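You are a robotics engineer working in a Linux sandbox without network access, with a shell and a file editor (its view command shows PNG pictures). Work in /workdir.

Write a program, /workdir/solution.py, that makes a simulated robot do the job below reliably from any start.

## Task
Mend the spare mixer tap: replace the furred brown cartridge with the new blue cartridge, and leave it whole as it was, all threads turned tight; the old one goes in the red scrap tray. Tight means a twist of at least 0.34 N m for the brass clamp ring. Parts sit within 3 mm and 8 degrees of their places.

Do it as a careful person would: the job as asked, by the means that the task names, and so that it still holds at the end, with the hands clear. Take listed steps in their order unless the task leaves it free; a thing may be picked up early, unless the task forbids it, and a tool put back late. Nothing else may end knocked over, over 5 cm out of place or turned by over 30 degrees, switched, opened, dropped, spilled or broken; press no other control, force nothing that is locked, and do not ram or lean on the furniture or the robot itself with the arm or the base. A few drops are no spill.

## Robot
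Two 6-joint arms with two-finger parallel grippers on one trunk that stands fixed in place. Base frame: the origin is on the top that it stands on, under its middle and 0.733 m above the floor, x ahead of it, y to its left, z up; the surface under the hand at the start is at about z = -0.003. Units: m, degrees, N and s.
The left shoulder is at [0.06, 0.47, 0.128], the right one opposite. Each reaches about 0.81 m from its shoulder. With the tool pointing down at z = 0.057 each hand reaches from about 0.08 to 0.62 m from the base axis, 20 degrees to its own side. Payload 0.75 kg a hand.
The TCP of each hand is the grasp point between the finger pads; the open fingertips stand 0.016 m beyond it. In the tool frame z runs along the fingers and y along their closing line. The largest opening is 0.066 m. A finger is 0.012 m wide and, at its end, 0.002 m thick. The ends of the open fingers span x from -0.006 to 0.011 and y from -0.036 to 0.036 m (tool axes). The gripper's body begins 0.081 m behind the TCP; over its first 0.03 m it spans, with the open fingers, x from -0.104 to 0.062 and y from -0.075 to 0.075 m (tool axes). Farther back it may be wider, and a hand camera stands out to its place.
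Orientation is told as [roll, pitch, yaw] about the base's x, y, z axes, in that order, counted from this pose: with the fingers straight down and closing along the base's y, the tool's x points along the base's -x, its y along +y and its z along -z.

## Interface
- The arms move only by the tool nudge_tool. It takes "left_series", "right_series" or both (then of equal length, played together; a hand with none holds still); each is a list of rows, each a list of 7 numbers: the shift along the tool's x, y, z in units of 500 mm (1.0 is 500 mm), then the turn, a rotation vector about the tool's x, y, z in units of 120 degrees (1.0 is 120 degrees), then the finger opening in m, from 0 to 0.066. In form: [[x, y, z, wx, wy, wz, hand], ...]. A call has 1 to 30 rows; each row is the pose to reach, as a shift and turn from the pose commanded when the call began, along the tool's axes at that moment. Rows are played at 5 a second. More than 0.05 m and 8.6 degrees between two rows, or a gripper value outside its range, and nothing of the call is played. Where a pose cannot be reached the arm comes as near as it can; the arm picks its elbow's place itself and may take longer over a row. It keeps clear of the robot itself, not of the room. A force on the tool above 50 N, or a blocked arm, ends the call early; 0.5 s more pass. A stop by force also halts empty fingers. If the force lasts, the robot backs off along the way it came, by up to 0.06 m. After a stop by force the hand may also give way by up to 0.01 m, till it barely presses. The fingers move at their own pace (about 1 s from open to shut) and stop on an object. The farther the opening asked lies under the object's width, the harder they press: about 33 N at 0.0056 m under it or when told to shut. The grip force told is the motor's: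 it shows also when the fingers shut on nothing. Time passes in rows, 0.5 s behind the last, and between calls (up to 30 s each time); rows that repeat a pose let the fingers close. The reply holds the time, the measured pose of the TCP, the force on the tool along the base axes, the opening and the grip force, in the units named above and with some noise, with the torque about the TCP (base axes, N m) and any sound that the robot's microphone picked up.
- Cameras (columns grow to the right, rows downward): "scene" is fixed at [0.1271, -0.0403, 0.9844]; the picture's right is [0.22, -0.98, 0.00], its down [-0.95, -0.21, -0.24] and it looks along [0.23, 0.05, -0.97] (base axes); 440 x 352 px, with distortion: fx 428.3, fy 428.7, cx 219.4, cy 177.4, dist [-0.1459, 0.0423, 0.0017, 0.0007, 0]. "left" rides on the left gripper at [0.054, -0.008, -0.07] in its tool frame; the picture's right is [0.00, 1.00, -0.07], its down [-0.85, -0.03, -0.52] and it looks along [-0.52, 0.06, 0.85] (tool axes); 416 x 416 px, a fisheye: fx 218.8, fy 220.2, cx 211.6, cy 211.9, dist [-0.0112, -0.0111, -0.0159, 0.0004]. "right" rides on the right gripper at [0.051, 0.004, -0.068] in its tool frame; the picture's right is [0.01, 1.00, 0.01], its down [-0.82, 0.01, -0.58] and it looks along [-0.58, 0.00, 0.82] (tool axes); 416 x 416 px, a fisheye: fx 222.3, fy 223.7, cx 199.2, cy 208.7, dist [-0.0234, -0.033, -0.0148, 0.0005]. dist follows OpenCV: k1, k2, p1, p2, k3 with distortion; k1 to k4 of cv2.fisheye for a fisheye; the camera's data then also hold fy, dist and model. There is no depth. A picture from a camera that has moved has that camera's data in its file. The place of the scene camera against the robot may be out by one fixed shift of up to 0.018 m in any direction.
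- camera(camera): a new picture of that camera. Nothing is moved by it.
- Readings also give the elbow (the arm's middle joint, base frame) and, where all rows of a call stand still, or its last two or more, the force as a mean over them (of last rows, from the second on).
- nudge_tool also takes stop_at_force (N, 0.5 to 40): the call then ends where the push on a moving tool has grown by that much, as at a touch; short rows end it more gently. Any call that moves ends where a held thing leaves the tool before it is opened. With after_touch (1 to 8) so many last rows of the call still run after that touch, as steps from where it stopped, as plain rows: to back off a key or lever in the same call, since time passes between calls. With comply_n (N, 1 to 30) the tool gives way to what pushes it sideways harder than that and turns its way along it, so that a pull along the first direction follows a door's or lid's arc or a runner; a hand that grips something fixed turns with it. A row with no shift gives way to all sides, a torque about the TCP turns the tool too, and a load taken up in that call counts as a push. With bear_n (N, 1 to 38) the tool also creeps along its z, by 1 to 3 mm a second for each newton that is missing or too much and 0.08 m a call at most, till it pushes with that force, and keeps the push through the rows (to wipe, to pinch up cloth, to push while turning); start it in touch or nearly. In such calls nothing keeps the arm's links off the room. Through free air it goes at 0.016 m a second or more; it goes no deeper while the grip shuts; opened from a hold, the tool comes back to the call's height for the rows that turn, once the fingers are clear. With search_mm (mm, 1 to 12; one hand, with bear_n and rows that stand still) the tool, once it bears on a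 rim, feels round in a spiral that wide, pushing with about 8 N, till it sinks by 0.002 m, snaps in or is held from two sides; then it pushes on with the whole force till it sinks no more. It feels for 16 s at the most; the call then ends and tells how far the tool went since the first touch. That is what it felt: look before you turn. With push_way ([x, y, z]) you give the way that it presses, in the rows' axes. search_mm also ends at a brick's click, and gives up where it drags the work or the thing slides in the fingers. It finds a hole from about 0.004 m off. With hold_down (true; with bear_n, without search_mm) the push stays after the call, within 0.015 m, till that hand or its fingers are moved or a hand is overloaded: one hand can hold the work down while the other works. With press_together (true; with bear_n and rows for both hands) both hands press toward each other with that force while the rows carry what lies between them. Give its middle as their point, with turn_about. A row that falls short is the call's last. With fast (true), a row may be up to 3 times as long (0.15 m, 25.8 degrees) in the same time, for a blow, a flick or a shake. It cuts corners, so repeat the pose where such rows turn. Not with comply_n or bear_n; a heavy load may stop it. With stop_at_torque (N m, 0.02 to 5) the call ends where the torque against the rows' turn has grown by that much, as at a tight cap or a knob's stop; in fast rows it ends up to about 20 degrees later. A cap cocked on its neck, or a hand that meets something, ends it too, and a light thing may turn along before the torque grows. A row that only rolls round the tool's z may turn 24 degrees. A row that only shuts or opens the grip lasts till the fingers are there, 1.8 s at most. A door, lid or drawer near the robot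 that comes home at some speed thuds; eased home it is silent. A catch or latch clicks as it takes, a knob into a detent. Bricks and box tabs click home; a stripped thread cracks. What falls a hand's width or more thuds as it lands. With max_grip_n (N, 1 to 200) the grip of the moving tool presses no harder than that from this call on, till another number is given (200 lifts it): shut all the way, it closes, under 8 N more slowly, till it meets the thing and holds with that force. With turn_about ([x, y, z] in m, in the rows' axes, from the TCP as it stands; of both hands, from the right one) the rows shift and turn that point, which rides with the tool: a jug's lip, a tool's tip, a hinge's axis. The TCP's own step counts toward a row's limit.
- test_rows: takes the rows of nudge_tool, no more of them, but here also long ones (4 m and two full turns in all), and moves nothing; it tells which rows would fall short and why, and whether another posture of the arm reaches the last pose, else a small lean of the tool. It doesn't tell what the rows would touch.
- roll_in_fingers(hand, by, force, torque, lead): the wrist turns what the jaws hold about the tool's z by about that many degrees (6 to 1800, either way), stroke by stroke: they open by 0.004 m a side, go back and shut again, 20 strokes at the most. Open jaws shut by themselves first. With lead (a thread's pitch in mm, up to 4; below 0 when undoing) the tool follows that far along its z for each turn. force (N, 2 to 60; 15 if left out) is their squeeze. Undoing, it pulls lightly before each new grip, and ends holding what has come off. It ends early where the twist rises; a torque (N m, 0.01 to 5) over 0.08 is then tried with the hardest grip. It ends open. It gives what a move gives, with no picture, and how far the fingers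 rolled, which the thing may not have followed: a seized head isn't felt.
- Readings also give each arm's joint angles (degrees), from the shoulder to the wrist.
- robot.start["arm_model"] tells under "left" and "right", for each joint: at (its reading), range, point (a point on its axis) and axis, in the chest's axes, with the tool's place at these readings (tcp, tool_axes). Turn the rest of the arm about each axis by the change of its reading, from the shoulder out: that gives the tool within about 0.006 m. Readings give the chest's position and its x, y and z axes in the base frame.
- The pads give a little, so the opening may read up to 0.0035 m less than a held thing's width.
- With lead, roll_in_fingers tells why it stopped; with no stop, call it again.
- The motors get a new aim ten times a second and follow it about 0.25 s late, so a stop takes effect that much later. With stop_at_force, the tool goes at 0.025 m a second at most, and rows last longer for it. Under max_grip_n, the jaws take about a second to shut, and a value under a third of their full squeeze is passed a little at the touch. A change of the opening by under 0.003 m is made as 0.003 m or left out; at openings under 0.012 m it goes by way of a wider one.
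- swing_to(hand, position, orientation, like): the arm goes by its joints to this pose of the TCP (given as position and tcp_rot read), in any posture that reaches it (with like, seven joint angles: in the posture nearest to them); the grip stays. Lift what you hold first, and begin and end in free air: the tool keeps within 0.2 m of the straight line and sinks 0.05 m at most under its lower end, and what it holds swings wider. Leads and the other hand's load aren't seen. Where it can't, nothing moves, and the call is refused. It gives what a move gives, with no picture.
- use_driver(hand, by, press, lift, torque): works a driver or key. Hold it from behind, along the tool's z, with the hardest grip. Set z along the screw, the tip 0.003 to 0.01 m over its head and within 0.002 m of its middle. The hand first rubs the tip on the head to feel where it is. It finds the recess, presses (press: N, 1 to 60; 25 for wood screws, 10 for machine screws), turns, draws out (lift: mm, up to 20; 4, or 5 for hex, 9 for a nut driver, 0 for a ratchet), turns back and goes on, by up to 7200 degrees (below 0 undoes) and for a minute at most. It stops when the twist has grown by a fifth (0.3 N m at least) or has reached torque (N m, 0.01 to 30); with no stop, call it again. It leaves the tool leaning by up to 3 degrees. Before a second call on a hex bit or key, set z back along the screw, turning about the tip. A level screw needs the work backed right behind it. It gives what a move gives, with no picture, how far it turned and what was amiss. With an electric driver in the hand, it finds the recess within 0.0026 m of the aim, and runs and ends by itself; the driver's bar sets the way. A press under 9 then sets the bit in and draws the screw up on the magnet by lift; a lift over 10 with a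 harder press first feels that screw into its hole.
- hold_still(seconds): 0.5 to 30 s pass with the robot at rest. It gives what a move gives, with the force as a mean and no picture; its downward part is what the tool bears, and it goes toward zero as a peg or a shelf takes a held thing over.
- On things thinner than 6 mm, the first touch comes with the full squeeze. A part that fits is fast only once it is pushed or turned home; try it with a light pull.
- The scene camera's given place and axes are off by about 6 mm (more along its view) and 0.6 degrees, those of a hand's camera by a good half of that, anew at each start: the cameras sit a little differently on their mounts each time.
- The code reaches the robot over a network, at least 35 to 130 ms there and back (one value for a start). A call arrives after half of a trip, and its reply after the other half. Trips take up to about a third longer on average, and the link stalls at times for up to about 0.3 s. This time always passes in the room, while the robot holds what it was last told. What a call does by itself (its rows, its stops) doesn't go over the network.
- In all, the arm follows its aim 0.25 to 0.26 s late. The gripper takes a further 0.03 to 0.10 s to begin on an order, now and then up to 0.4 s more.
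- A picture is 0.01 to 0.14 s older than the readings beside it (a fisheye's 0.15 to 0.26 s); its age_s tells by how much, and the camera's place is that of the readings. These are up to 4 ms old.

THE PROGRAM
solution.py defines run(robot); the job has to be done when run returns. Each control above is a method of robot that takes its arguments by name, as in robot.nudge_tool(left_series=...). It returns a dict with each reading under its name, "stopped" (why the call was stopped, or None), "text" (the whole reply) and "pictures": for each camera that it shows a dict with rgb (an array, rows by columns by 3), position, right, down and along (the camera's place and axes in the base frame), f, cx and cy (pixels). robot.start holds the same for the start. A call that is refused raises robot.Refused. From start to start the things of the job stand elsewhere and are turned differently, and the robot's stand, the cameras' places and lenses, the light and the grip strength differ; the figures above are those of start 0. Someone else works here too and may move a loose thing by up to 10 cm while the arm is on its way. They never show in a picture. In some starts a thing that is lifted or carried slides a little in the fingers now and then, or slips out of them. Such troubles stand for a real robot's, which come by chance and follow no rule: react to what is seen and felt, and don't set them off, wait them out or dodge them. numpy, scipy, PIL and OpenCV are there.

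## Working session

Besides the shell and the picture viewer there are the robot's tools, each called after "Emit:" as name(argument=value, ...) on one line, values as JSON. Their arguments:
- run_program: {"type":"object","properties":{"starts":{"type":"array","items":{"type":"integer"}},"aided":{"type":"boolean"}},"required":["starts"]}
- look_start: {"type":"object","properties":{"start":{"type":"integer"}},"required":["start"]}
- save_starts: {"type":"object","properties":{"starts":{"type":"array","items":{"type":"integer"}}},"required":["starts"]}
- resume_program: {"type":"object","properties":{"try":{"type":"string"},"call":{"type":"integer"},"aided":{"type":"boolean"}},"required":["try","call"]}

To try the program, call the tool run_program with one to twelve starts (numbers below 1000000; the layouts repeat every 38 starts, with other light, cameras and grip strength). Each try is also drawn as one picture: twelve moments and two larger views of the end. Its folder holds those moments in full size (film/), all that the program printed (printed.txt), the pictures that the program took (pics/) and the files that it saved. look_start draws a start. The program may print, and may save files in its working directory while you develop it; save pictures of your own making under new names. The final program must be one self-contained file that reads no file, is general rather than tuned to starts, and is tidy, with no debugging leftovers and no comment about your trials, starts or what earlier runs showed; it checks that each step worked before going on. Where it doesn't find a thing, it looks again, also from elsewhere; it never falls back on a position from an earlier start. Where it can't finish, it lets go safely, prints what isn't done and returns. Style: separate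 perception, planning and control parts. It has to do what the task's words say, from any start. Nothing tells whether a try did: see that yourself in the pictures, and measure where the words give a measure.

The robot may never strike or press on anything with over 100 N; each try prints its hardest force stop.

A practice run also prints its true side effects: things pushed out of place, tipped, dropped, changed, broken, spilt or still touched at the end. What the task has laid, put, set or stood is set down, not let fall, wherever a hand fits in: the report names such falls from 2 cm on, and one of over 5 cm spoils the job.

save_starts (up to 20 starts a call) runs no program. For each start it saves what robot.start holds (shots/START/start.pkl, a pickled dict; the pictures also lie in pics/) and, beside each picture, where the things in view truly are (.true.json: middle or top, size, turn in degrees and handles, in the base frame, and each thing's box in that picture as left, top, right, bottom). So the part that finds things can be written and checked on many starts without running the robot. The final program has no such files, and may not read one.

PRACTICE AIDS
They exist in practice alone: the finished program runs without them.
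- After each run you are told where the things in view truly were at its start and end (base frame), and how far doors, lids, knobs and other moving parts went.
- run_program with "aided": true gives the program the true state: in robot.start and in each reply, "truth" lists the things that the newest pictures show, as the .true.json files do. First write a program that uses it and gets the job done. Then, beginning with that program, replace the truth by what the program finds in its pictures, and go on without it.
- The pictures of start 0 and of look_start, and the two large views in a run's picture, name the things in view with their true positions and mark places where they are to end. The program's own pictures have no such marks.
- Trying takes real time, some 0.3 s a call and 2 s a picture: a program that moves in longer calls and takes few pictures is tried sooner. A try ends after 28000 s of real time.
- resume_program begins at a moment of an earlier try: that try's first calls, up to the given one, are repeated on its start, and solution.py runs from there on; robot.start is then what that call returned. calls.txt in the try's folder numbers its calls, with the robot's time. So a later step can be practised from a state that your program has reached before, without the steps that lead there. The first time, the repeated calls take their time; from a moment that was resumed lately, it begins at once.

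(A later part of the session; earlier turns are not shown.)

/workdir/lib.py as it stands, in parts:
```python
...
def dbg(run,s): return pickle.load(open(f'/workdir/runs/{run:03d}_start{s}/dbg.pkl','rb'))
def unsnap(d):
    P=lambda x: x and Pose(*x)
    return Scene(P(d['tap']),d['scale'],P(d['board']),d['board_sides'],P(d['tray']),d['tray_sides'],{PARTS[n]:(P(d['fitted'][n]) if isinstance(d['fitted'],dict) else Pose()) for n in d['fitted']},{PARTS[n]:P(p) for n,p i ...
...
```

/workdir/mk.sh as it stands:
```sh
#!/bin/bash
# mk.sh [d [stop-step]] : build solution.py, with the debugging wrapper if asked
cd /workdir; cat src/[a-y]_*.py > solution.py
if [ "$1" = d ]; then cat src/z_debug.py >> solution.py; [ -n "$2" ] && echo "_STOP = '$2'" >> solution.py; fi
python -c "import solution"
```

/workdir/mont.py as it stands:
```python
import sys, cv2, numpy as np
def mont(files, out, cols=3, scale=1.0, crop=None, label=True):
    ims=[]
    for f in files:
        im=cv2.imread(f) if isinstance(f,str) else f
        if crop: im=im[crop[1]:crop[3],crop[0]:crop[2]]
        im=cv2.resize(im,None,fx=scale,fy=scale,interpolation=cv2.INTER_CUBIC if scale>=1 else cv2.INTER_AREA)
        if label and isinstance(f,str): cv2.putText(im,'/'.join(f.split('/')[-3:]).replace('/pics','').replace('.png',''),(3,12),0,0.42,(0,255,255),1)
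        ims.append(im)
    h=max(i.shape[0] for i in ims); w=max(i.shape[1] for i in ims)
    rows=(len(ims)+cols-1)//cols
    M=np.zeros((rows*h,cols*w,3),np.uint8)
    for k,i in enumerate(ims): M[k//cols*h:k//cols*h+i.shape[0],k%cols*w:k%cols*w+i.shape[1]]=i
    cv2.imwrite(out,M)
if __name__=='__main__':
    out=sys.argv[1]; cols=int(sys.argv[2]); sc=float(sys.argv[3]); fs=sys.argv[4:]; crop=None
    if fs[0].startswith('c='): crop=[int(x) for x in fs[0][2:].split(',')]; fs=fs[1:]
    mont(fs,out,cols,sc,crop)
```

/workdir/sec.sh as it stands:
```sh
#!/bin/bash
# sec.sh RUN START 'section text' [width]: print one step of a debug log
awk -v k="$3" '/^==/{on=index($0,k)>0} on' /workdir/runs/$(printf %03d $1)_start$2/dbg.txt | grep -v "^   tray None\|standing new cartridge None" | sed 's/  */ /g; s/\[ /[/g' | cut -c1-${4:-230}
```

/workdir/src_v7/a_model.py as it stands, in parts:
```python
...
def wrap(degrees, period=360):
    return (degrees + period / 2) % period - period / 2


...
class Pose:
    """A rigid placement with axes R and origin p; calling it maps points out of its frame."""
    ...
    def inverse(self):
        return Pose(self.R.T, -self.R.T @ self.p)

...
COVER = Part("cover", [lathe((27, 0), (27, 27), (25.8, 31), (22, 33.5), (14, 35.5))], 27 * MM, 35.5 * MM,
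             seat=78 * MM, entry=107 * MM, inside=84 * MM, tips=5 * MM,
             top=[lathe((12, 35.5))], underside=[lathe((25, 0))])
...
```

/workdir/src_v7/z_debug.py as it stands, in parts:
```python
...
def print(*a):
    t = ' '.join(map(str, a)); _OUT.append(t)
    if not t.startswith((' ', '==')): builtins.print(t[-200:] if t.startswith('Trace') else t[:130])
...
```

```bash
cd /workdir && ./sec.sh 54 140 'take off the lever' 200 | grep -v "^ look#[1-4][0-9] " | head -60; ./mk.sh; awk 'length>120' solution.py | wc -l
```

```text
== take off the lever (call 71, t 488.9, cpu 14)
 new [66.9 154.5 0.1] y-0.1 t0.3 0.53 0.56
 tray ('[-3.8 -238.9 0. ] y-5.6 t0.0', array([45. , 52.5])) None
 new [68.4 150.9 0.1] y-22.3 t0.1 0.49 0.48
 tray ('[-5.6 -239.9 0. ] y-5.6 t0.0', array([46.5, 52.5])) None
 tray ('[-5.6 -239.6 0. ] y-5.9 t0.0', array([45., 54.])) None
 new [68.1 149.4 -0.2] y-26.8 t0.1 0.45 0.45
 tray ('[-6.3 -237.7 0. ] y-5.8 t0.0', array([46.5, 54. ])) None
 new [69.1 162.7 0.1] y1.6 t0.0 0.41 0.41
 tray ('[-6.2 -236.2 0. ] y-5.8 t0.0', array([46.5, 55.5])) None
 still new cartridge True [68.3 150.8 -0.7] y6.8 t0.2 0.55
 changed
 new [69.6 150.4 -0.1] y-30.9 t0.4 0.47 0.47
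 tray ('[-6.7 -237.6 0. ] y-6.0 t0.0', array([46.5, 54. ])) None
 ONTAP #27 lever -> None -0.00 
 new [69.2 150.8 0.3] y1.9 t0.4 0.53 0.55
 tray ('[-4.2 -238.7 0. ] y-5.7 t0.0', array([45., 54.])) None
 new [68. 150.7 0.2] y-17.5 t0.2 0.49 0.49
 tray ('[-5.7 -240.4 0. ] y-5.6 t0.0', array([46.5, 52.5])) None
 tray ('[-5.7 -239.7 0. ] y-5.9 t0.0', array([45., 54.])) None
 new [68.1 149.1 0.2] y-28.9 t0.1 0.43 0.43
 tray ('[-6.1 -237.9 0. ] y-5.8 t0.0', array([46.5, 54. ])) None
 new [68.7 161.9 -0.1] y6.0 t0.1 0.34 0.33
 tray ('[-7. -239.4 0. ] y-6.1 t0.0', array([45., 54.])) None
 still new cartridge True [68. 150. -0.6] y9.6 t0.2 0.54
 changed
 new [68.8 150.8 0.4] y-31.0 t0.1 0.49 0.49
 tray ('[-6.6 -237.5 0. ] y-6.0 t0.0', array([46.5, 52.5])) None
 ONTAP #37 lever -> None 0.01 
 tray ('[-4.7 -239.2 0. ] y-5.8 t0.0', array([45., 54.])) None
 new [68.7 150.8 0.2] y-17.0 t0.0 0.46 0.46
 tray ('[-5.4 -239.2 0. ] y-5.7 t0.0', array([46.5, 54. ])) None
 new [68.1 151.1 0.2] y-25.0 t0.1 0.47 0.48
 tray ('[-7. -237.5 0. ] y-6.2 t0.0', array([46.5, 52.5])) None
 new [67.8 148.9 0.5] y-24.5 t0.0 0.49 0.49
 new [68. 150.2 0.3] y-25.9 t0.1 0.50 0.50
 new [67. 149.9 0.1] y-17.1 t0.1 0.42 0.41
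 FALLEN lodged [-19.5 -11.9 133.1] y-41.5 t79.0 0.25 0.25 0.25 0.11 0.13 0.19 0.15 0.20 0.10 0.25 0.12 0.19
 PICK right lever spin 180 slant 45 [75.1 43.1 43.9 -30.9 100.8 -86.7]
 still lever True [-19.5 -12.1 131.9] y-42.7 t79.4 0.35 0.34
 still lever True [-18.3 -11.1 125.6] y-41.3 t79.3 0.35 0.37
 slide c189 True n10 r0.53 to 123 xs[0. 0.] dev1.4 el0.2: 140.4/-0.1 131.8/-0.8 130.5/-0.3 125.5/-0.3 122.9/-0.4 F[-2.0, -9.1, 0.9]
 still lever True [-14.9 -10.1 127.2] y-39.2 t83.2 0.39 0.37
 slide c200 True n4 r0.54 to 125 xs[0. 0.1] dev1.7 el0.5: 131.4/-0.4 129.6/-0.3 128.0/-0.3 124.6/-0.3 F[-1.9, -8.8, 0.2]
 settle n8 [-0. 0.4]
 grip lever True w41.0 ratio 0.948 
 PLACE [-108.1 133.6 5.4] y-169.4 t15.1 [85.3 43.3 65.1 -26.8 56.8 69.3] 1.5s
 new [68.1 150.4 -0.1] y-16.5 t0.0 0.49 0.49
 slide c232 False n13 r0.60 to -12 xs[0. -0.2] dev2.6 el0.2: 20.7/-0.6 17.5/-0.6 16.3/-0.4 13.5/-0.3 8.2/-0.5 2.9/-0.7 1.4/-0.6 1.1/-0.3 0.1/-0.1 0.1/0.1 F[-0.2, -10.4, 5.0]
 slide c239 True n5 r0.60 to 32 xs[-0.1 -0.2] dev2.6 el-0.4: 5.4/-3.0 15.7/-2.7 22.1/-2.9 27.0/-3.0 34.0/-2.8 F[1.1, 18.2, -3.3]
 still lever True [-111. 134.2 -1.6] y-166.0 t0.2 0.42
 look#50 c249 l d[1.7 -0.2 -1.2][0.2 -0.1 0.1] tap[-0.3 -0.5]0.3 [81 119]/[81 122] 
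 tray ('[-5.5 -239.6 0. ] y-6.0 t0.0', array([45., 54.])) None
 new [69. 150.2 -0. ] y-21.0 t0.1 0.54 0.53
 still lever True [-109. 134.8 -1.1] y-164.1 t0.1 0.35 0.36
 PICK left lever spin -0 slant 0 [72.5 14.2 111.8 -1.1 54.6 -73.1]
 look#51 c254 l d[-1.9 0.5 -0.5][-0.1 0.3 -0.2] tap[-0.2 -0.4]-0.1 [103 50]/[111 52] 
 still lever True [-110. 135.5 -0.2] y-167.0 t0.0 0.35 0.35
 look#52 c257 l d[-1. 0.3 0.1][-0. 0. -0.1] tap[-0. -0.2]0.1 [43 24]/[47 24] 
 still lever True [-108.8 134.5 -1.6] y-164.9 t0.2 0.39 0.39
0
```

```bash
cd /workdir && ./mk.sh && cp solution.py solution_055.py && grep -c "_wrap\|dbg" solution.py
```

```text
0
```

Emit:
run_program(starts=[148,149,150,151,152,153,154,155,156,157,158,159])

```text
start 148: the program ran to its end; ended at 1423 s after 1210 calls; force stops 0; side effects: none; picture: runs/055_start148/film.png
truly, at the start (base frame, m): new blue cartridge middle [0.303, 0.155, 0.038], turned 27.0 degrees; chrome cover middle [0.325, -0.008, 0.105], turned -104.0 degrees; tap lever middle [0.292, 0.0, 0.148], turned -104.0 degrees; red scrap tray top [0.333, -0.214, 0.005], turned 87.0 degrees; spare mixer tap middle [0.293, -0.001, 0.05], turned -104.0 degrees; mixer work board middle [0.292, 0.008, -0.003], turned -96.0 degrees; red scrap tray middle [0.333, -0.214, 0.012], turned 87.0 degrees; mixer tap leaflet middle [0.572, 0.042, 0.121], turned -99.0 degrees
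truly, at the end (base frame, m): brass clamp ring middle [0.323, -0.013, 0.105], turned 172.0 degrees; chrome cover middle [0.323, -0.013, 0.105], turned -104.0 degrees; tap lever middle [0.291, -0.004, 0.148], turned -105.0 degrees; furred brown cartridge middle [0.331, -0.215, 0.042], turned -47.0 degrees; red scrap tray top [0.333, -0.214, 0.005], turned 87.0 degrees; red scrap tray middle [0.333, -0.214, 0.012], turned 87.0 degrees; blue pyjama top middle [0.418, 0.556, 0.028], its own corners (two of the hem, then the upper outer ends) [[0.414, 0.477, -0.002], [0.413, 0.55, -0.002], [0.52, 0.596, -0.003], [0.336, 0.509, -0.003]], the middle of its top edge [0.449, 0.638, 0.001], 21% lying open; pyjama basket middle [0.427, 0.552, 0.035], turned -6.0 degrees; spare mixer tap middle [0.292, -0.004, 0.05], turned -105.0 degrees
The clamp ring took a twist of 0.68 N m at the wrist.
The cartridge is replaced and the tap is whole again.

start 149: the program ran to its end; ended at 1547 s after 1288 calls; force stops 0; side effects: none; picture: runs/055_start149/film.png
truly, at the start (base frame, m): new blue cartridge middle [0.395, 0.168, 0.039], turned -100.0 degrees; chrome cover middle [0.305, 0.045, 0.106], turned -92.0 degrees; tap lever middle [0.271, 0.046, 0.149], turned -92.0 degrees; red scrap tray top [0.348, -0.182, 0.007], turned 78.0 degrees; spare mixer tap middle [0.273, 0.046, 0.051], turned -92.0 degrees; mixer work board middle [0.276, 0.029, -0.002], turned -90.0 degrees; red scrap tray middle [0.348, -0.182, 0.014], turned 78.0 degrees; mixer tap leaflet middle [0.577, 0.06, 0.124], turned -93.0 degrees
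truly, at the end (base frame, m): chrome cover middle [0.305, 0.045, 0.106], turned -92.0 degrees; tap lever middle [0.272, 0.046, 0.149], turned -92.0 degrees; furred brown cartridge middle [0.346, -0.182, 0.043], turned -112.0 degrees; red scrap tray top [0.348, -0.182, 0.007], turned 78.0 degrees; red scrap tray middle [0.348, -0.182, 0.014], turned 78.0 degrees; blue pyjama top middle [0.349, 0.587, 0.03], its own corners (two of the hem, then the upper outer ends) [[0.353, 0.508, -0.001], [0.346, 0.58, -0.001], [0.448, 0.636, -0.001], [0.272, 0.532, -0.001]], the middle of its top edge [0.373, 0.671, 0.003], 21% lying open; pyjama basket middle [0.359, 0.584, 0.035], turned 0.0 degrees; spare mixer tap middle [0.273, 0.046, 0.051], turned -92.0 degrees; mixer work board middle [0.276, 0.029, -0.002], turned -90.0 degrees
The clamp ring took a twist of 0.62 N m at the wrist.
The cartridge is replaced and the tap is whole again.

start 150: the program ran to its end; ended at 1523 s after 1164 calls; force stops 1, the hardest at 50 N; side effects: none; picture: runs/055_start150/film.png
truly, at the start (base frame, m): new blue cartridge middle [0.347, 0.223, 0.037], turned -19.0 degrees; chrome cover middle [0.356, 0.064, 0.095], turned -95.0 degrees; tap lever middle [0.327, 0.067, 0.133], turned -95.0 degrees; red scrap tray top [0.421, -0.128, 0.009], turned 100.0 degrees; spare mixer tap middle [0.328, 0.067, 0.047], turned -95.0 degrees; mixer work board middle [0.333, 0.054, 0.001], turned -79.0 degrees; red scrap tray middle [0.421, -0.128, 0.015], turned 100.0 degrees; mixer tap leaflet middle [0.603, 0.078, 0.125], turned -84.0 degrees
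truly, at the end (base frame, m): chrome cover middle [0.357, 0.063, 0.095], turned -96.0 degrees; tap lever middle [0.328, 0.068, 0.133], turned -99.0 degrees; furred brown cartridge middle [0.424, -0.128, 0.04], turned -112.0 degrees; red scrap tray top [0.422, -0.129, 0.009], turned 100.0 degrees; blue pyjama top middle [0.299, 0.615, 0.032], its own corners (two of the hem, then the upper outer ends) [[0.318, 0.538, 0.002], [0.297, 0.608, 0.002], [0.387, 0.682, 0.001], [0.234, 0.547, 0.001]], the middle of its top edge [0.306, 0.702, 0.005], 21% lying open; pyjama basket middle [0.309, 0.614, 0.041], turned 11.0 degrees; red scrap tray middle [0.422, -0.129, 0.015], turned 100.0 degrees; spare mixer tap middle [0.329, 0.066, 0.047], turned -95.0 degrees; mixer work board middle [0.333, 0.053, 0.001], turned -79.0 degrees
The clamp ring took a twist of 0.61 N m at the wrist.
The cartridge is replaced and the tap is whole again.

start 151: the program ran to its end; ended at 1382 s after 1206 calls; force stops 0; side effects: none; picture: runs/055_start151/film.png
truly, at the start (base frame, m): new blue cartridge middle [0.435, 0.161, 0.043], turned 63.0 degrees; chrome cover middle [0.327, 0.052, 0.107], turned -96.0 degrees; tap lever middle [0.295, 0.056, 0.149], turned -96.0 degrees; red scrap tray top [0.307, -0.167, 0.012], turned 74.0 degrees; spare mixer tap middle [0.296, 0.056, 0.055], turned -96.0 degrees; red scrap tray middle [0.307, -0.167, 0.019], turned 74.0 degrees; mixer work board middle [0.301, 0.076, 0.003], turned -104.0 degrees; mixer tap leaflet middle [0.574, 0.032, 0.126], turned -106.0 degrees
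truly, at the end (base frame, m): chrome cover middle [0.327, 0.052, 0.107], turned -96.0 degrees; tap lever middle [0.295, 0.055, 0.149], turned -96.0 degrees; furred brown cartridge middle [0.306, -0.167, 0.047], turned -102.0 degrees; red scrap tray top [0.307, -0.167, 0.012], turned 74.0 degrees; red scrap tray middle [0.307, -0.167, 0.019], turned 74.0 degrees; spare mixer tap middle [0.296, 0.055, 0.055], turned -97.0 degrees; mixer work board middle [0.301, 0.076, 0.003], turned -104.0 degrees; blue pyjama top middle [0.506, 0.6, 0.034], its own corners (two of the hem, then the upper outer ends) [[0.491, 0.522, 0.004], [0.5, 0.594, 0.004], [0.613, 0.624, 0.003], [0.418, 0.566, 0.003]], the middle of its top edge [0.548, 0.676, 0.007], 21% lying open; pyjama basket middle [0.514, 0.595, 0.039], turned -14.0 degrees
The clamp ring took a twist of 0.64 N m at the wrist.
The cartridge is replaced and the tap is whole again.

start 152: the program ran to its end; ended at 1456 s after 1171 calls; force stops 1, the hardest at 50 N; side effects: none; picture: runs/055_start152/film.png
truly, at the start (base frame, m): new blue cartridge middle [0.331, 0.169, 0.041], turned -8.0 degrees; chrome cover middle [0.375, 0.048, 0.105], turned -85.0 degrees; tap lever middle [0.343, 0.045, 0.146], turned -85.0 degrees; red scrap tray top [0.425, -0.164, 0.011], turned 101.0 degrees; spare mixer tap middle [0.344, 0.045, 0.053], turned -85.0 degrees; mixer work board middle [0.345, 0.045, 0.002], turned -85.0 degrees; red scrap tray middle [0.425, -0.164, 0.019], turned 101.0 degrees; mixer tap leaflet middle [0.62, 0.137, 0.12], turned -82.0 degrees
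truly, at the end (base frame, m): chrome cover middle [0.376, 0.047, 0.105], turned -85.0 degrees; tap lever middle [0.344, 0.044, 0.146], turned -86.0 degrees; furred brown cartridge middle [0.425, -0.164, 0.045], turned -103.0 degrees; red scrap tray top [0.425, -0.164, 0.011], turned 101.0 degrees; blue pyjama top middle [0.366, 0.607, 0.033], its own corners (two of the hem, then the upper outer ends) [[0.377, 0.529, 0.003], [0.363, 0.6, 0.003], [0.46, 0.665, 0.002], [0.294, 0.546, 0.002]], the middle of its top edge [0.381, 0.693, 0.006], 21% lying open; red scrap tray middle [0.425, -0.164, 0.019], turned 101.0 degrees; pyjama basket middle [0.375, 0.605, 0.039], turned 5.0 degrees; spare mixer tap middle [0.345, 0.044, 0.053], turned -85.0 degrees; mixer work board middle [0.345, 0.044, 0.002], turned -85.0 degrees
The clamp ring took a twist of 0.67 N m at the wrist.
The cartridge is replaced and the tap is whole again.

start 153: the program ran to its end; ended at 1327 s after 1168 calls; force stops 1, the hardest at 50 N; side effects: none; picture: runs/055_start153/film.png
truly, at the start (base frame, m): new blue cartridge middle [0.302, 0.168, 0.035], turned -95.0 degrees; chrome cover middle [0.364, -0.015, 0.098], turned -96.0 degrees; tap lever middle [0.332, -0.012, 0.138], turned -96.0 degrees; red scrap tray top [0.405, -0.226, 0.006], turned -165.0 degrees; spare mixer tap middle [0.334, -0.012, 0.047], turned -96.0 degrees; mixer work board middle [0.33, -0.006, -0.003], turned -86.0 degrees; red scrap tray middle [0.405, -0.226, 0.012], turned -165.0 degrees; mixer tap leaflet middle [0.62, 0.064, 0.125], turned -85.0 degrees
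truly, at the end (base frame, m): brass clamp ring middle [0.364, -0.015, 0.098], turned -163.0 degrees; chrome cover middle [0.364, -0.015, 0.098], turned -87.0 degrees; tap lever middle [0.333, -0.011, 0.138], turned -97.0 degrees; furred brown cartridge middle [0.407, -0.228, 0.039], turned -54.0 degrees; red scrap tray top [0.406, -0.226, 0.006], turned -165.0 degrees; blue pyjama top middle [0.359, 0.556, 0.029], its own corners (two of the hem, then the upper outer ends) [[0.369, 0.478, -0.002], [0.356, 0.549, -0.002], [0.453, 0.613, -0.002], [0.286, 0.496, -0.002]], the middle of its top edge [0.375, 0.642, 0.002], 21% lying open; red scrap tray middle [0.406, -0.226, 0.012], turned -165.0 degrees; pyjama basket middle [0.368, 0.554, 0.037], turned 4.0 degrees; spare mixer tap middle [0.334, -0.012, 0.047], turned -96.0 degrees
The clamp ring took a twist of 0.69 N m at the wrist.
The cartridge is replaced and the tap is whole again.

start 154: the program ran to its end; ended at 1312 s after 1131 calls; force stops 0; side effects: none; picture: runs/055_start154/film.png
truly, at the start (base frame, m): new blue cartridge middle [0.305, 0.251, 0.038], turned 81.0 degrees; chrome cover middle [0.327, 0.063, 0.102], turned -89.0 degrees; tap lever middle [0.295, 0.062, 0.144], turned -89.0 degrees; red scrap tray top [0.329, -0.144, 0.008], turned 82.0 degrees; spare mixer tap middle [0.296, 0.062, 0.05], turned -89.0 degrees; mixer work board middle [0.288, 0.07, -0.001], turned -99.0 degrees; mixer tap leaflet middle [0.572, -0.003, 0.129], turned -98.0 degrees; red scrap tray middle [0.329, -0.144, 0.015], turned 82.0 degrees
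truly, at the end (base frame, m): chrome cover middle [0.328, 0.064, 0.102], turned -94.0 degrees; tap lever middle [0.296, 0.063, 0.144], turned -88.0 degrees; furred brown cartridge middle [0.329, -0.146, 0.042], turned -70.0 degrees; red scrap tray top [0.329, -0.145, 0.008], turned 82.0 degrees; red scrap tray middle [0.329, -0.145, 0.015], turned 82.0 degrees; spare mixer tap middle [0.297, 0.063, 0.05], turned -89.0 degrees; blue pyjama top middle [0.44, 0.612, 0.031], its own corners (two of the hem, then the upper outer ends) [[0.433, 0.533, 0.001], [0.435, 0.605, 0.001], [0.545, 0.646, 0.0], [0.356, 0.569, 0.0]], the middle of its top edge [0.475, 0.692, 0.004], 21% lying open; mixer work board middle [0.288, 0.07, -0.001], turned -99.0 degrees; pyjama basket middle [0.449, 0.607, 0.04], turned -9.0 degrees
The clamp ring took a twist of 0.71 N m at the wrist.
The cartridge is replaced and the tap is whole again.

start 155: the program ran to its end; ended at 1621 s after 1278 calls; force stops 1, the hardest at 50 N; side effects: none; picture: runs/055_start155/film.png
truly, at the start (base frame, m): new blue cartridge middle [0.438, 0.096, 0.037], turned -170.0 degrees; chrome cover middle [0.374, -0.015, 0.098], turned -97.0 degrees; tap lever middle [0.343, -0.011, 0.138], turned -97.0 degrees; red scrap tray top [0.429, -0.218, 0.008], turned 91.0 degrees; spare mixer tap middle [0.345, -0.011, 0.048], turned -97.0 degrees; red scrap tray middle [0.429, -0.218, 0.015], turned 91.0 degrees; mixer work board middle [0.337, 0.011, -0.001], turned -85.0 degrees; mixer tap leaflet middle [0.631, 0.063, 0.125], turned -86.0 degrees
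truly, at the end (base frame, m): new blue cartridge middle [0.375, -0.014, 0.106], turned -97.0 degrees; chrome cover middle [0.376, -0.014, 0.098], turned -90.0 degrees; tap lever middle [0.345, -0.008, 0.138], turned -101.0 degrees; furred brown cartridge middle [0.429, -0.218, 0.041], turned -54.0 degrees; red scrap tray top [0.43, -0.218, 0.008], turned 91.0 degrees; blue pyjama top middle [0.363, 0.573, 0.03], its own corners (two of the hem, then the upper outer ends) [[0.374, 0.494, 0.0], [0.36, 0.566, 0.0], [0.457, 0.63, 0.0], [0.291, 0.512, 0.0]], the middle of its top edge [0.379, 0.659, 0.004], 21% lying open; pyjama basket middle [0.373, 0.571, 0.04], turned 5.0 degrees; red scrap tray middle [0.43, -0.218, 0.015], turned 91.0 degrees; spare mixer tap middle [0.346, -0.01, 0.048], turned -97.0 degrees
The clamp ring took a twist of 0.67 N m at the wrist.
Note: the lever slipped out of the fingers.
The cartridge is replaced and the tap is whole again.

start 156: the program ran to its end; ended at 1324 s after 1156 calls; force stops 2, the hardest at 50 N; side effects: none; picture: runs/055_start156/film.png
truly, at the start (base frame, m): new blue cartridge middle [0.447, 0.139, 0.042], turned 73.0 degrees; chrome cover middle [0.312, -0.012, 0.109], turned -115.0 degrees; tap lever middle [0.281, 0.003, 0.153], turned -115.0 degrees; red scrap tray top [0.279, -0.259, 0.009], turned 84.0 degrees; spare mixer tap middle [0.283, 0.002, 0.054], turned -115.0 degrees; mixer work board middle [0.27, -0.021, 0.001], turned -104.0 degrees; red scrap tray middle [0.279, -0.259, 0.016], turned 84.0 degrees; mixer tap leaflet middle [0.558, -0.064, 0.132], turned -101.0 degrees
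truly, at the end (base frame, m): new blue cartridge middle [0.311, -0.013, 0.118], turned -115.0 degrees; brass clamp ring middle [0.311, -0.013, 0.109], turned 79.0 degrees; chrome cover middle [0.311, -0.013, 0.109], turned -116.0 degrees; tap lever middle [0.28, 0.002, 0.153], turned -115.0 degrees; furred brown cartridge middle [0.278, -0.258, 0.046], turned -47.0 degrees; red scrap tray top [0.279, -0.259, 0.009], turned 84.0 degrees; red scrap tray middle [0.279, -0.259, 0.016], turned 84.0 degrees; blue pyjama top middle [0.472, 0.504, 0.033], its own corners (two of the hem, then the upper outer ends) [[0.458, 0.426, 0.003], [0.467, 0.498, 0.003], [0.58, 0.528, 0.002], [0.385, 0.469, 0.002]], the middle of its top edge [0.515, 0.58, 0.006], 21% lying open; pyjama basket middle [0.481, 0.499, 0.038], turned -14.0 degrees; spare mixer tap middle [0.282, 0.002, 0.054], turned -116.0 degrees; mixer work board middle [0.27, -0.021, 0.001], turned -104.0 degrees
The clamp ring took a twist of 0.64 N m at the wrist.
The cartridge is replaced and the tap is whole again.

start 157: the program ran to its end; ended at 1318 s after 1079 calls; force stops 0; side effects: none; picture: runs/055_start157/film.png
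truly, at the start (base frame, m): new blue cartridge middle [0.386, 0.253, 0.042], turned -17.0 degrees; chrome cover middle [0.32, 0.059, 0.107], turned -89.0 degrees; tap lever middle [0.287, 0.058, 0.149], turned -89.0 degrees; red scrap tray top [0.356, -0.174, 0.01], turned -97.0 degrees; spare mixer tap middle [0.288, 0.058, 0.054], turned -89.0 degrees; mixer work board middle [0.28, 0.039, 0.002], turned -88.0 degrees; mixer tap leaflet middle [0.582, 0.059, 0.127], turned -87.0 degrees; red scrap tray middle [0.356, -0.174, 0.018], turned -97.0 degrees
truly, at the end (base frame, m): chrome cover middle [0.32, 0.057, 0.107], turned -89.0 degrees; tap lever middle [0.287, 0.057, 0.149], turned -89.0 degrees; furred brown cartridge middle [0.355, -0.172, 0.046], turned -106.0 degrees; red scrap tray top [0.356, -0.174, 0.01], turned -97.0 degrees; red scrap tray middle [0.356, -0.174, 0.018], turned -97.0 degrees; blue pyjama top middle [0.334, 0.599, 0.033], its own corners (two of the hem, then the upper outer ends) [[0.341, 0.52, 0.002], [0.33, 0.592, 0.002], [0.43, 0.651, 0.002], [0.258, 0.542, 0.002]], the middle of its top edge [0.354, 0.684, 0.006], 21% lying open; pyjama basket middle [0.343, 0.596, 0.04], turned 2.0 degrees; spare mixer tap middle [0.289, 0.057, 0.054], turned -89.0 degrees; mixer work board middle [0.281, 0.038, 0.002], turned -88.0 degrees
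The clamp ring took a twist of 0.63 N m at the wrist.
The cartridge is replaced and the tap is whole again.

start 158: the program ran to its end; ended at 1449 s after 1209 calls; force stops 1, the hardest at 50 N; side effects: none; picture: runs/055_start158/film.png
truly, at the start (base frame, m): new blue cartridge middle [0.443, 0.14, 0.037], turned -11.0 degrees; chrome cover middle [0.335, 0.003, 0.104], turned -93.0 degrees; tap lever middle [0.301, 0.004, 0.147], turned -93.0 degrees; red scrap tray top [0.373, -0.23, 0.004], turned 115.0 degrees; spare mixer tap middle [0.303, 0.004, 0.049], turned -93.0 degrees; mixer work board middle [0.306, -0.008, -0.004], turned -90.0 degrees; red scrap tray middle [0.373, -0.23, 0.011], turned 115.0 degrees; mixer tap leaflet middle [0.581, -0.019, 0.116], turned -89.0 degrees
truly, at the end (base frame, m): chrome cover middle [0.334, 0.004, 0.104], turned -89.0 degrees; tap lever middle [0.3, 0.005, 0.147], turned -92.0 degrees; furred brown cartridge middle [0.366, -0.232, 0.041], turned -51.0 degrees; red scrap tray top [0.373, -0.23, 0.004], turned 115.0 degrees; red scrap tray middle [0.373, -0.23, 0.011], turned 115.0 degrees; blue pyjama top middle [0.377, 0.55, 0.028], its own corners (two of the hem, then the upper outer ends) [[0.381, 0.47, -0.003], [0.373, 0.543, -0.003], [0.475, 0.599, -0.003], [0.3, 0.495, -0.003]], the middle of its top edge [0.4, 0.634, 0.001], 21% lying open; pyjama basket middle [0.386, 0.546, 0.035], turned 0.0 degrees; spare mixer tap middle [0.301, 0.005, 0.049], turned -92.0 degrees
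The clamp ring took a twist of 0.63 N m at the wrist.
The cartridge is replaced and the tap is whole again.

start 159: the program ran to its end; ended at 1354 s after 1205 calls; force stops 1, the hardest at 50 N; side effects: none; picture: runs/055_start159/film.png
truly, at the start (base frame, m): new blue cartridge middle [0.324, 0.188, 0.039], turned -117.0 degrees; chrome cover middle [0.369, 0.012, 0.1], turned -79.0 degrees; tap lever middle [0.339, 0.006, 0.14], turned -79.0 degrees; red scrap tray top [0.422, -0.178, 0.01], turned 87.0 degrees; spare mixer tap middle [0.34, 0.007, 0.05], turned -79.0 degrees; mixer work board middle [0.336, 0.021, 0.002], turned -85.0 degrees; red scrap tray middle [0.422, -0.178, 0.017], turned 87.0 degrees; mixer tap leaflet middle [0.606, 0.071, 0.129], turned -83.0 degrees
truly, at the end (base frame, m): chrome cover middle [0.369, 0.013, 0.1], turned -79.0 degrees; tap lever middle [0.338, 0.007, 0.14], turned -78.0 degrees; furred brown cartridge middle [0.418, -0.179, 0.043], turned -81.0 degrees; red scrap tray top [0.422, -0.179, 0.01], turned 87.0 degrees; blue pyjama top middle [0.353, 0.584, 0.034], its own corners (two of the hem, then the upper outer ends) [[0.365, 0.505, 0.003], [0.35, 0.576, 0.003], [0.447, 0.642, 0.003], [0.282, 0.522, 0.003]], the middle of its top edge [0.368, 0.67, 0.007], 21% lying open; pyjama basket middle [0.363, 0.581, 0.043], turned 5.0 degrees; red scrap tray middle [0.422, -0.179, 0.017], turned 87.0 degrees; spare mixer tap middle [0.34, 0.007, 0.05], turned -79.0 degrees
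The clamp ring took a twist of 0.60 N m at the wrist.
The cartridge is replaced and the tap is whole again.
```

```bash
cd /workdir && python - <<'EOF'
import json,glob,numpy as np
for s in (153,):
    out=[]
    for f in sorted(glob.glob(f'runs/055_start{s}/pics/*t.json'),key=lambda f:int(f.split('/')[-1].split('_')[0])):
        d=json.load(open(f)); r=d['right']; p=d['position']
        out.append(f"{f.split('/')[-1][:-5]} {p[0]:.2f},{p[1]:.2f},{p[2]:.2f} y{np.degrees(np.arctan2(-r[0],r[1])):.0f}")
    print(' | '.join(out[20:38])); print('...'); print(' | '.join(out[-22:]))
EOF
```

```text
104_right 0.30,-0.01,0.28 y-6 | 112_right 0.31,-0.01,0.25 y-6 | 130_right 0.31,-0.00,0.22 y-7 | 150_right 0.31,-0.01,0.27 y-6 | 154_right 0.24,-0.14,0.27 y-1 | 157_right 0.24,-0.14,0.14 y-1 | 180_right 0.24,-0.14,0.13 y-1 | 187_right 0.30,-0.02,0.26 y-7 | 200_right 0.30,-0.01,0.21 y-7 | 219_right 0.31,-0.01,0.18 y-7 | 249_right 0.30,-0.02,0.27 y-7 | 253_right 0.20,-0.22,0.26 y-1 | 257_right 0.20,-0.23,0.13 y-2 | 278_right 0.19,-0.22,0.13 y-2 | 286_right 0.32,-0.07,0.25 y56 | 303_right 0.32,-0.06,0.21 y55 | 311_right 0.33,-0.06,0.18 y55 | 316_right 0.35,0.04,0.18 y-65
...
911_right 0.42,-0.03,0.19 y175 | 924_right 0.42,-0.03,0.18 y175 | 935_right 0.42,-0.03,0.18 y175 | 947_right 0.42,-0.03,0.18 y175 | 958_right 0.42,-0.03,0.18 y175 | 981_right 0.41,-0.06,0.20 y147 | 987_right 0.21,-0.27,0.28 y50 | 992_right 0.20,-0.22,0.26 y-1 | 995_right 0.20,-0.23,0.14 y-1 | 1011_right 0.20,-0.22,0.10 y-1 | 1026_right 0.30,-0.01,0.26 y-6 | 1044_right 0.31,-0.01,0.22 y-7 | 1099_right 0.31,-0.01,0.21 y-7 | 1105_right 0.31,-0.01,0.22 y-7 | 1131_right 0.25,-0.19,0.28 y53 | 1136_right 0.23,-0.15,0.26 y-1 | 1139_right 0.23,-0.15,0.14 y-1 | 1151_right 0.23,-0.14,0.10 y-1 | 1167_right 0.30,-0.01,0.26 y-6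 | 1177_right 0.31,-0.01,0.25 y-7 | 1220_right 0.31,-0.01,0.25 y-7 | 1225_right 0.35,-0.26,0.28 y34
```

View /workdir/runs/055_start153/film.png

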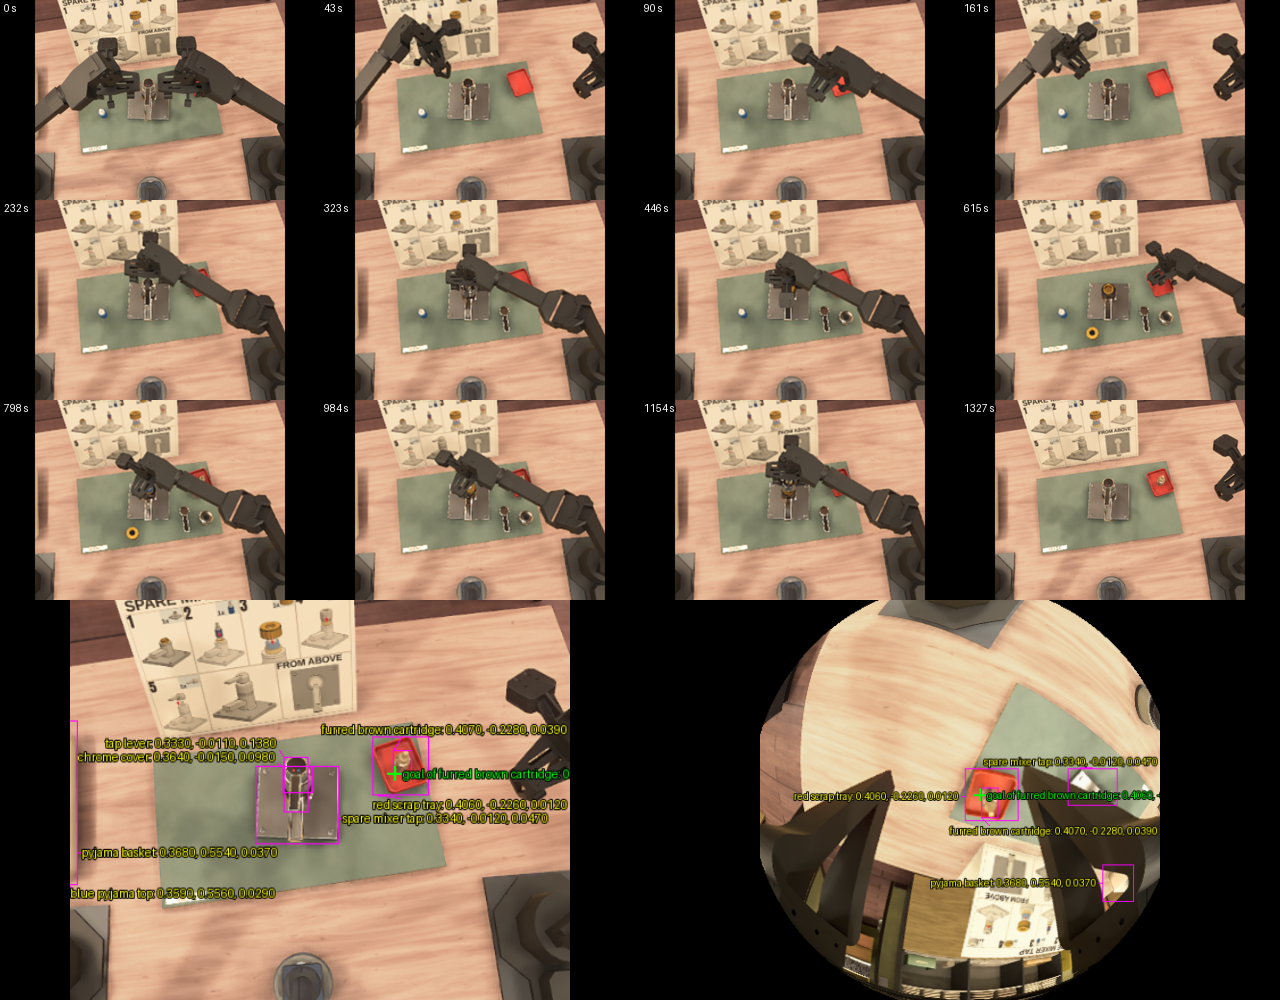

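```bash
cd /workdir && for r in $(ls runs | cut -d_ -f1 | sort -u | tail -16); do n=$(ls -d runs/${r}_* | wc -l); a=$(grep -l "TRUE" runs/${r}_*/dbg.txt 2>/dev/null | wc -l); c=$(grep -l "put on the lever" runs/${r}_*/dbg.txt 2>/dev/null | wc -l); echo -n "$r:$n/$a/$c "; done; echo; cat > t40.py <<'EOF'
from lib import *
for r in map(int,sys.argv[1:]):
  for f in sorted(glob.glob(f'runs/{r:03d}*/dbg.pkl')):
    L=pickle.load(open(f,'rb'))['log']; out=[]; last=None
    for e in L:
        T=e['truth']; c=T.get('chrome cover'); t=T.get('spare mixer tap'); sa=e.get('scene_after')
        if not (c and t and sa): continue
        sc=unsnap(sa); true=c['yaw']-t['yaw']
        if e['held']=='cover': st='H'; bel=(Pose(*e['after'])@Pose(*e['mount']).inverse@Pose(*e['in_hand_after'])).yaw-sc.tap.yaw
        elif COVER in sc.loose: st='L'; bel=sc.loose[COVER].yaw-sc.tap.yaw
        elif COVER in sc.fitted: st='F'; bel=0
        else: continue
        d=round(wrap(true-bel))
        if st!=last: out.append([st,d,d])
        out[-1][2]=d; last=st
    print(f.split('/')[1],' '.join(f'{s}{a}..{b}' for s,a,b in out))
EOF
```

```text
040:6/6/6 041:12/12/1 042:8/8/8 043:8/8/8 044:1/1/0 045:12/12/12 046:1/1/0 047:12/12/12 048:1/1/0 049:1/1/0 050:6/6/0 051:12/0/0 052:1/0/0 053:1/1/0 054:1/0/1 055:12/0/0 
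```

```bash
cd /workdir && python t40.py 40 42 43 45 47
```

```text
040_start11 F0..0 H-1..0 L0..0 H0..0 F0..0
040_start15 F0..0 H-1..0 L1..2 H2..1 F2..2
040_start22 F0..0 H0..0 L0..0 H0..0 F0..0
040_start24 F0..0 H0..-1 L0..-2 H-2..-3 F43..43
040_start3 F0..0 H0..0 L0..1
040_start7 F0..0 H0..0 L0..0 H0..0 F1..1
042_start0 F0..0 H0..1 L0..0 H-1..0 F0..0
042_start10 F0..0 H0..-1 L0..-1
042_start16 F0..0 H-1..-1 L53..52 H20..0 L-2..3 H-49..-48 L-54..-54 H-54..-54 L-54..-54 H-54..-53 F-54..-54
042_start19 F0..0 H0..-1
042_start2 F0..0 H-1..0 L0..0 H0..0 F1..1
042_start21 F0..0
042_start25 F0..0
042_start6 F0..0 H1..0
043_start103 F0..0 H0..0 L0..2 H2..3 F2..2
043_start104 F0..0 H0..0 L0..0 H-1..-1 F-1..-1
043_start106 F0..0 H-1..-1 L0..-30 H-31..-30 F-30..-30
043_start107 F0..0 H0..0 L149..149 H-18..60 L6..42 H-146..-152 L-155..-156 H-156..-155 L-156..-156 H-156..-156 F-156..-156
043_start108 F0..0 H0..0 L0..0
043_start110 F0..0 H0..0 L0..0 H0..0 F0..0 H1..2 F2..2 H3..3 F4..4 H4..5 F6..6 H8..8 F7..7
043_start111 F0..0 H0..1 L0..1 H0..0 F-1..-1 H0..-1 F-2..-2 H-2..-1 F-4..-4 H-4..-5 F-7..-7
043_start112 F0..0 H-1..-1 L56..171
045_start114 F0..0 H0..0 L0..0 H-1..0 F0..0
045_start115 F0..0 H0..0 L0..0 H0..1 F1..0
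045_start116 F0..0 H-1..0 L0..0
045_start117 F0..0 H0..0 L-1..0 H0..0 F1..0
045_start118 F0..0 H0..0 L0..0 H0..0 F0..0
045_start119 F0..0 H0..0 L0..0 H0..-1 F-1..-1
045_start120 F0..0 H0..0 L-1..-1 H-1..0 F0..0
045_start121 F0..0 H0..0 L0..0
045_start122 F0..0 H0..0 L0..0 H-4..-4 F-5..-5
045_start123 F0..0 H0..0 L0..0 H0..0 F0..0
045_start124 F0..0 H-1..4 L5..7 H7..7 F7..7
045_start125 F0..0 H-1..0 L0..0 H0..0 F1..1
047_start116 F0..0 H5..5 L6..6 H6..6 F6..6
047_start121 F0..0 H0..0 L1..0 H5..5 F6..6
047_start126 F0..0 H1..1 L1..1 H1..1 F1..1
047_start127 F0..0 H-1..0 L0..1 H0..0 F0..0
047_start128 F0..0 H1..0 L0..3 H3..9 F9..9
047_start129 F0..0 H0..4 L6..7 H10..9 F10..10
047_start130 F0..0 H0..0 L0..1 H0..0 F0..0
047_start131 F0..0 H-1..0 L-1..0 H0..0 F0..0
047_start132 F0..0 H-1..-1 L-1..0 H1..0 F1..1
047_start133 F0..0 H-1..0 L0..0 H0..0 F0..0
047_start134 F0..0 H-1..0 L-1..-1 H0..-1 F0..0
047_start135 F0..0 H0..0 L0..0 H0..0 F0..0
```

```bash
cd /workdir && python mont.py v/a.png 3 1.6 c=70,70,340,330 runs/055_start153/pics/{219,249,278,1011,1105}_right.png runs/055_start153/pics/987_right.png
```

```text
(no output)
```

View /workdir/v/a.png

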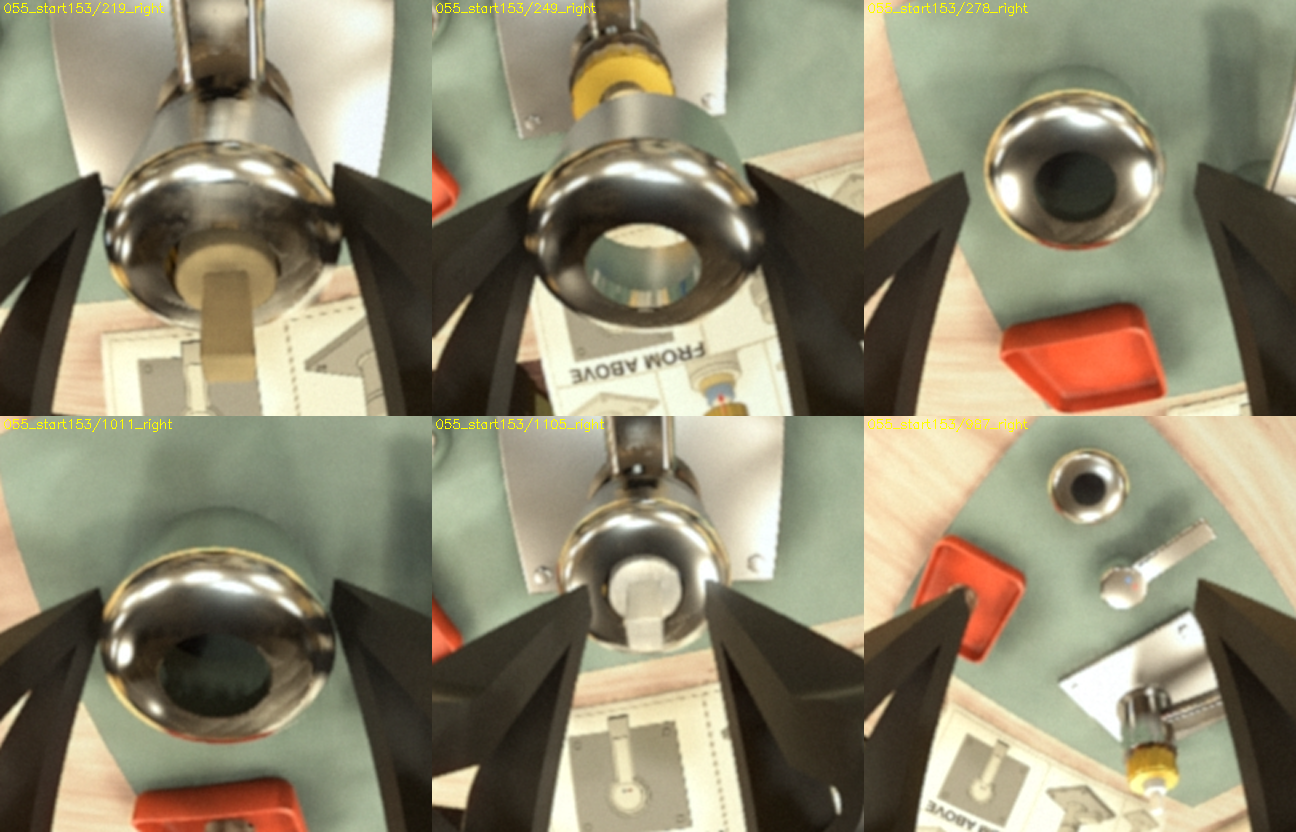

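```bash
cd /workdir && cmp solution.py runs/055_start159/solution.py && echo "same as tested"; grep -n "open(\|pickle\|truth\|np.load\|imwrite\|TODO\|debug" solution.py; grep -n "print(" solution.py | cut -c1-130; python -c "import solution; print(callable(solution.run))"
```

```text
same as tested
1665:        print(f"Note: {mishap}.")
2029:        print(f"The clamp ring took a twist of {max(twists):.2f} N m at the wrist.")
2061:            print(f"Note: {trouble}.")
2080:            print(f"Stopped. Not done: {', '.join(name for name, _ in steps[done:])}.")
2082:    print("The cartridge is replaced and the tap is whole again.")
True
```

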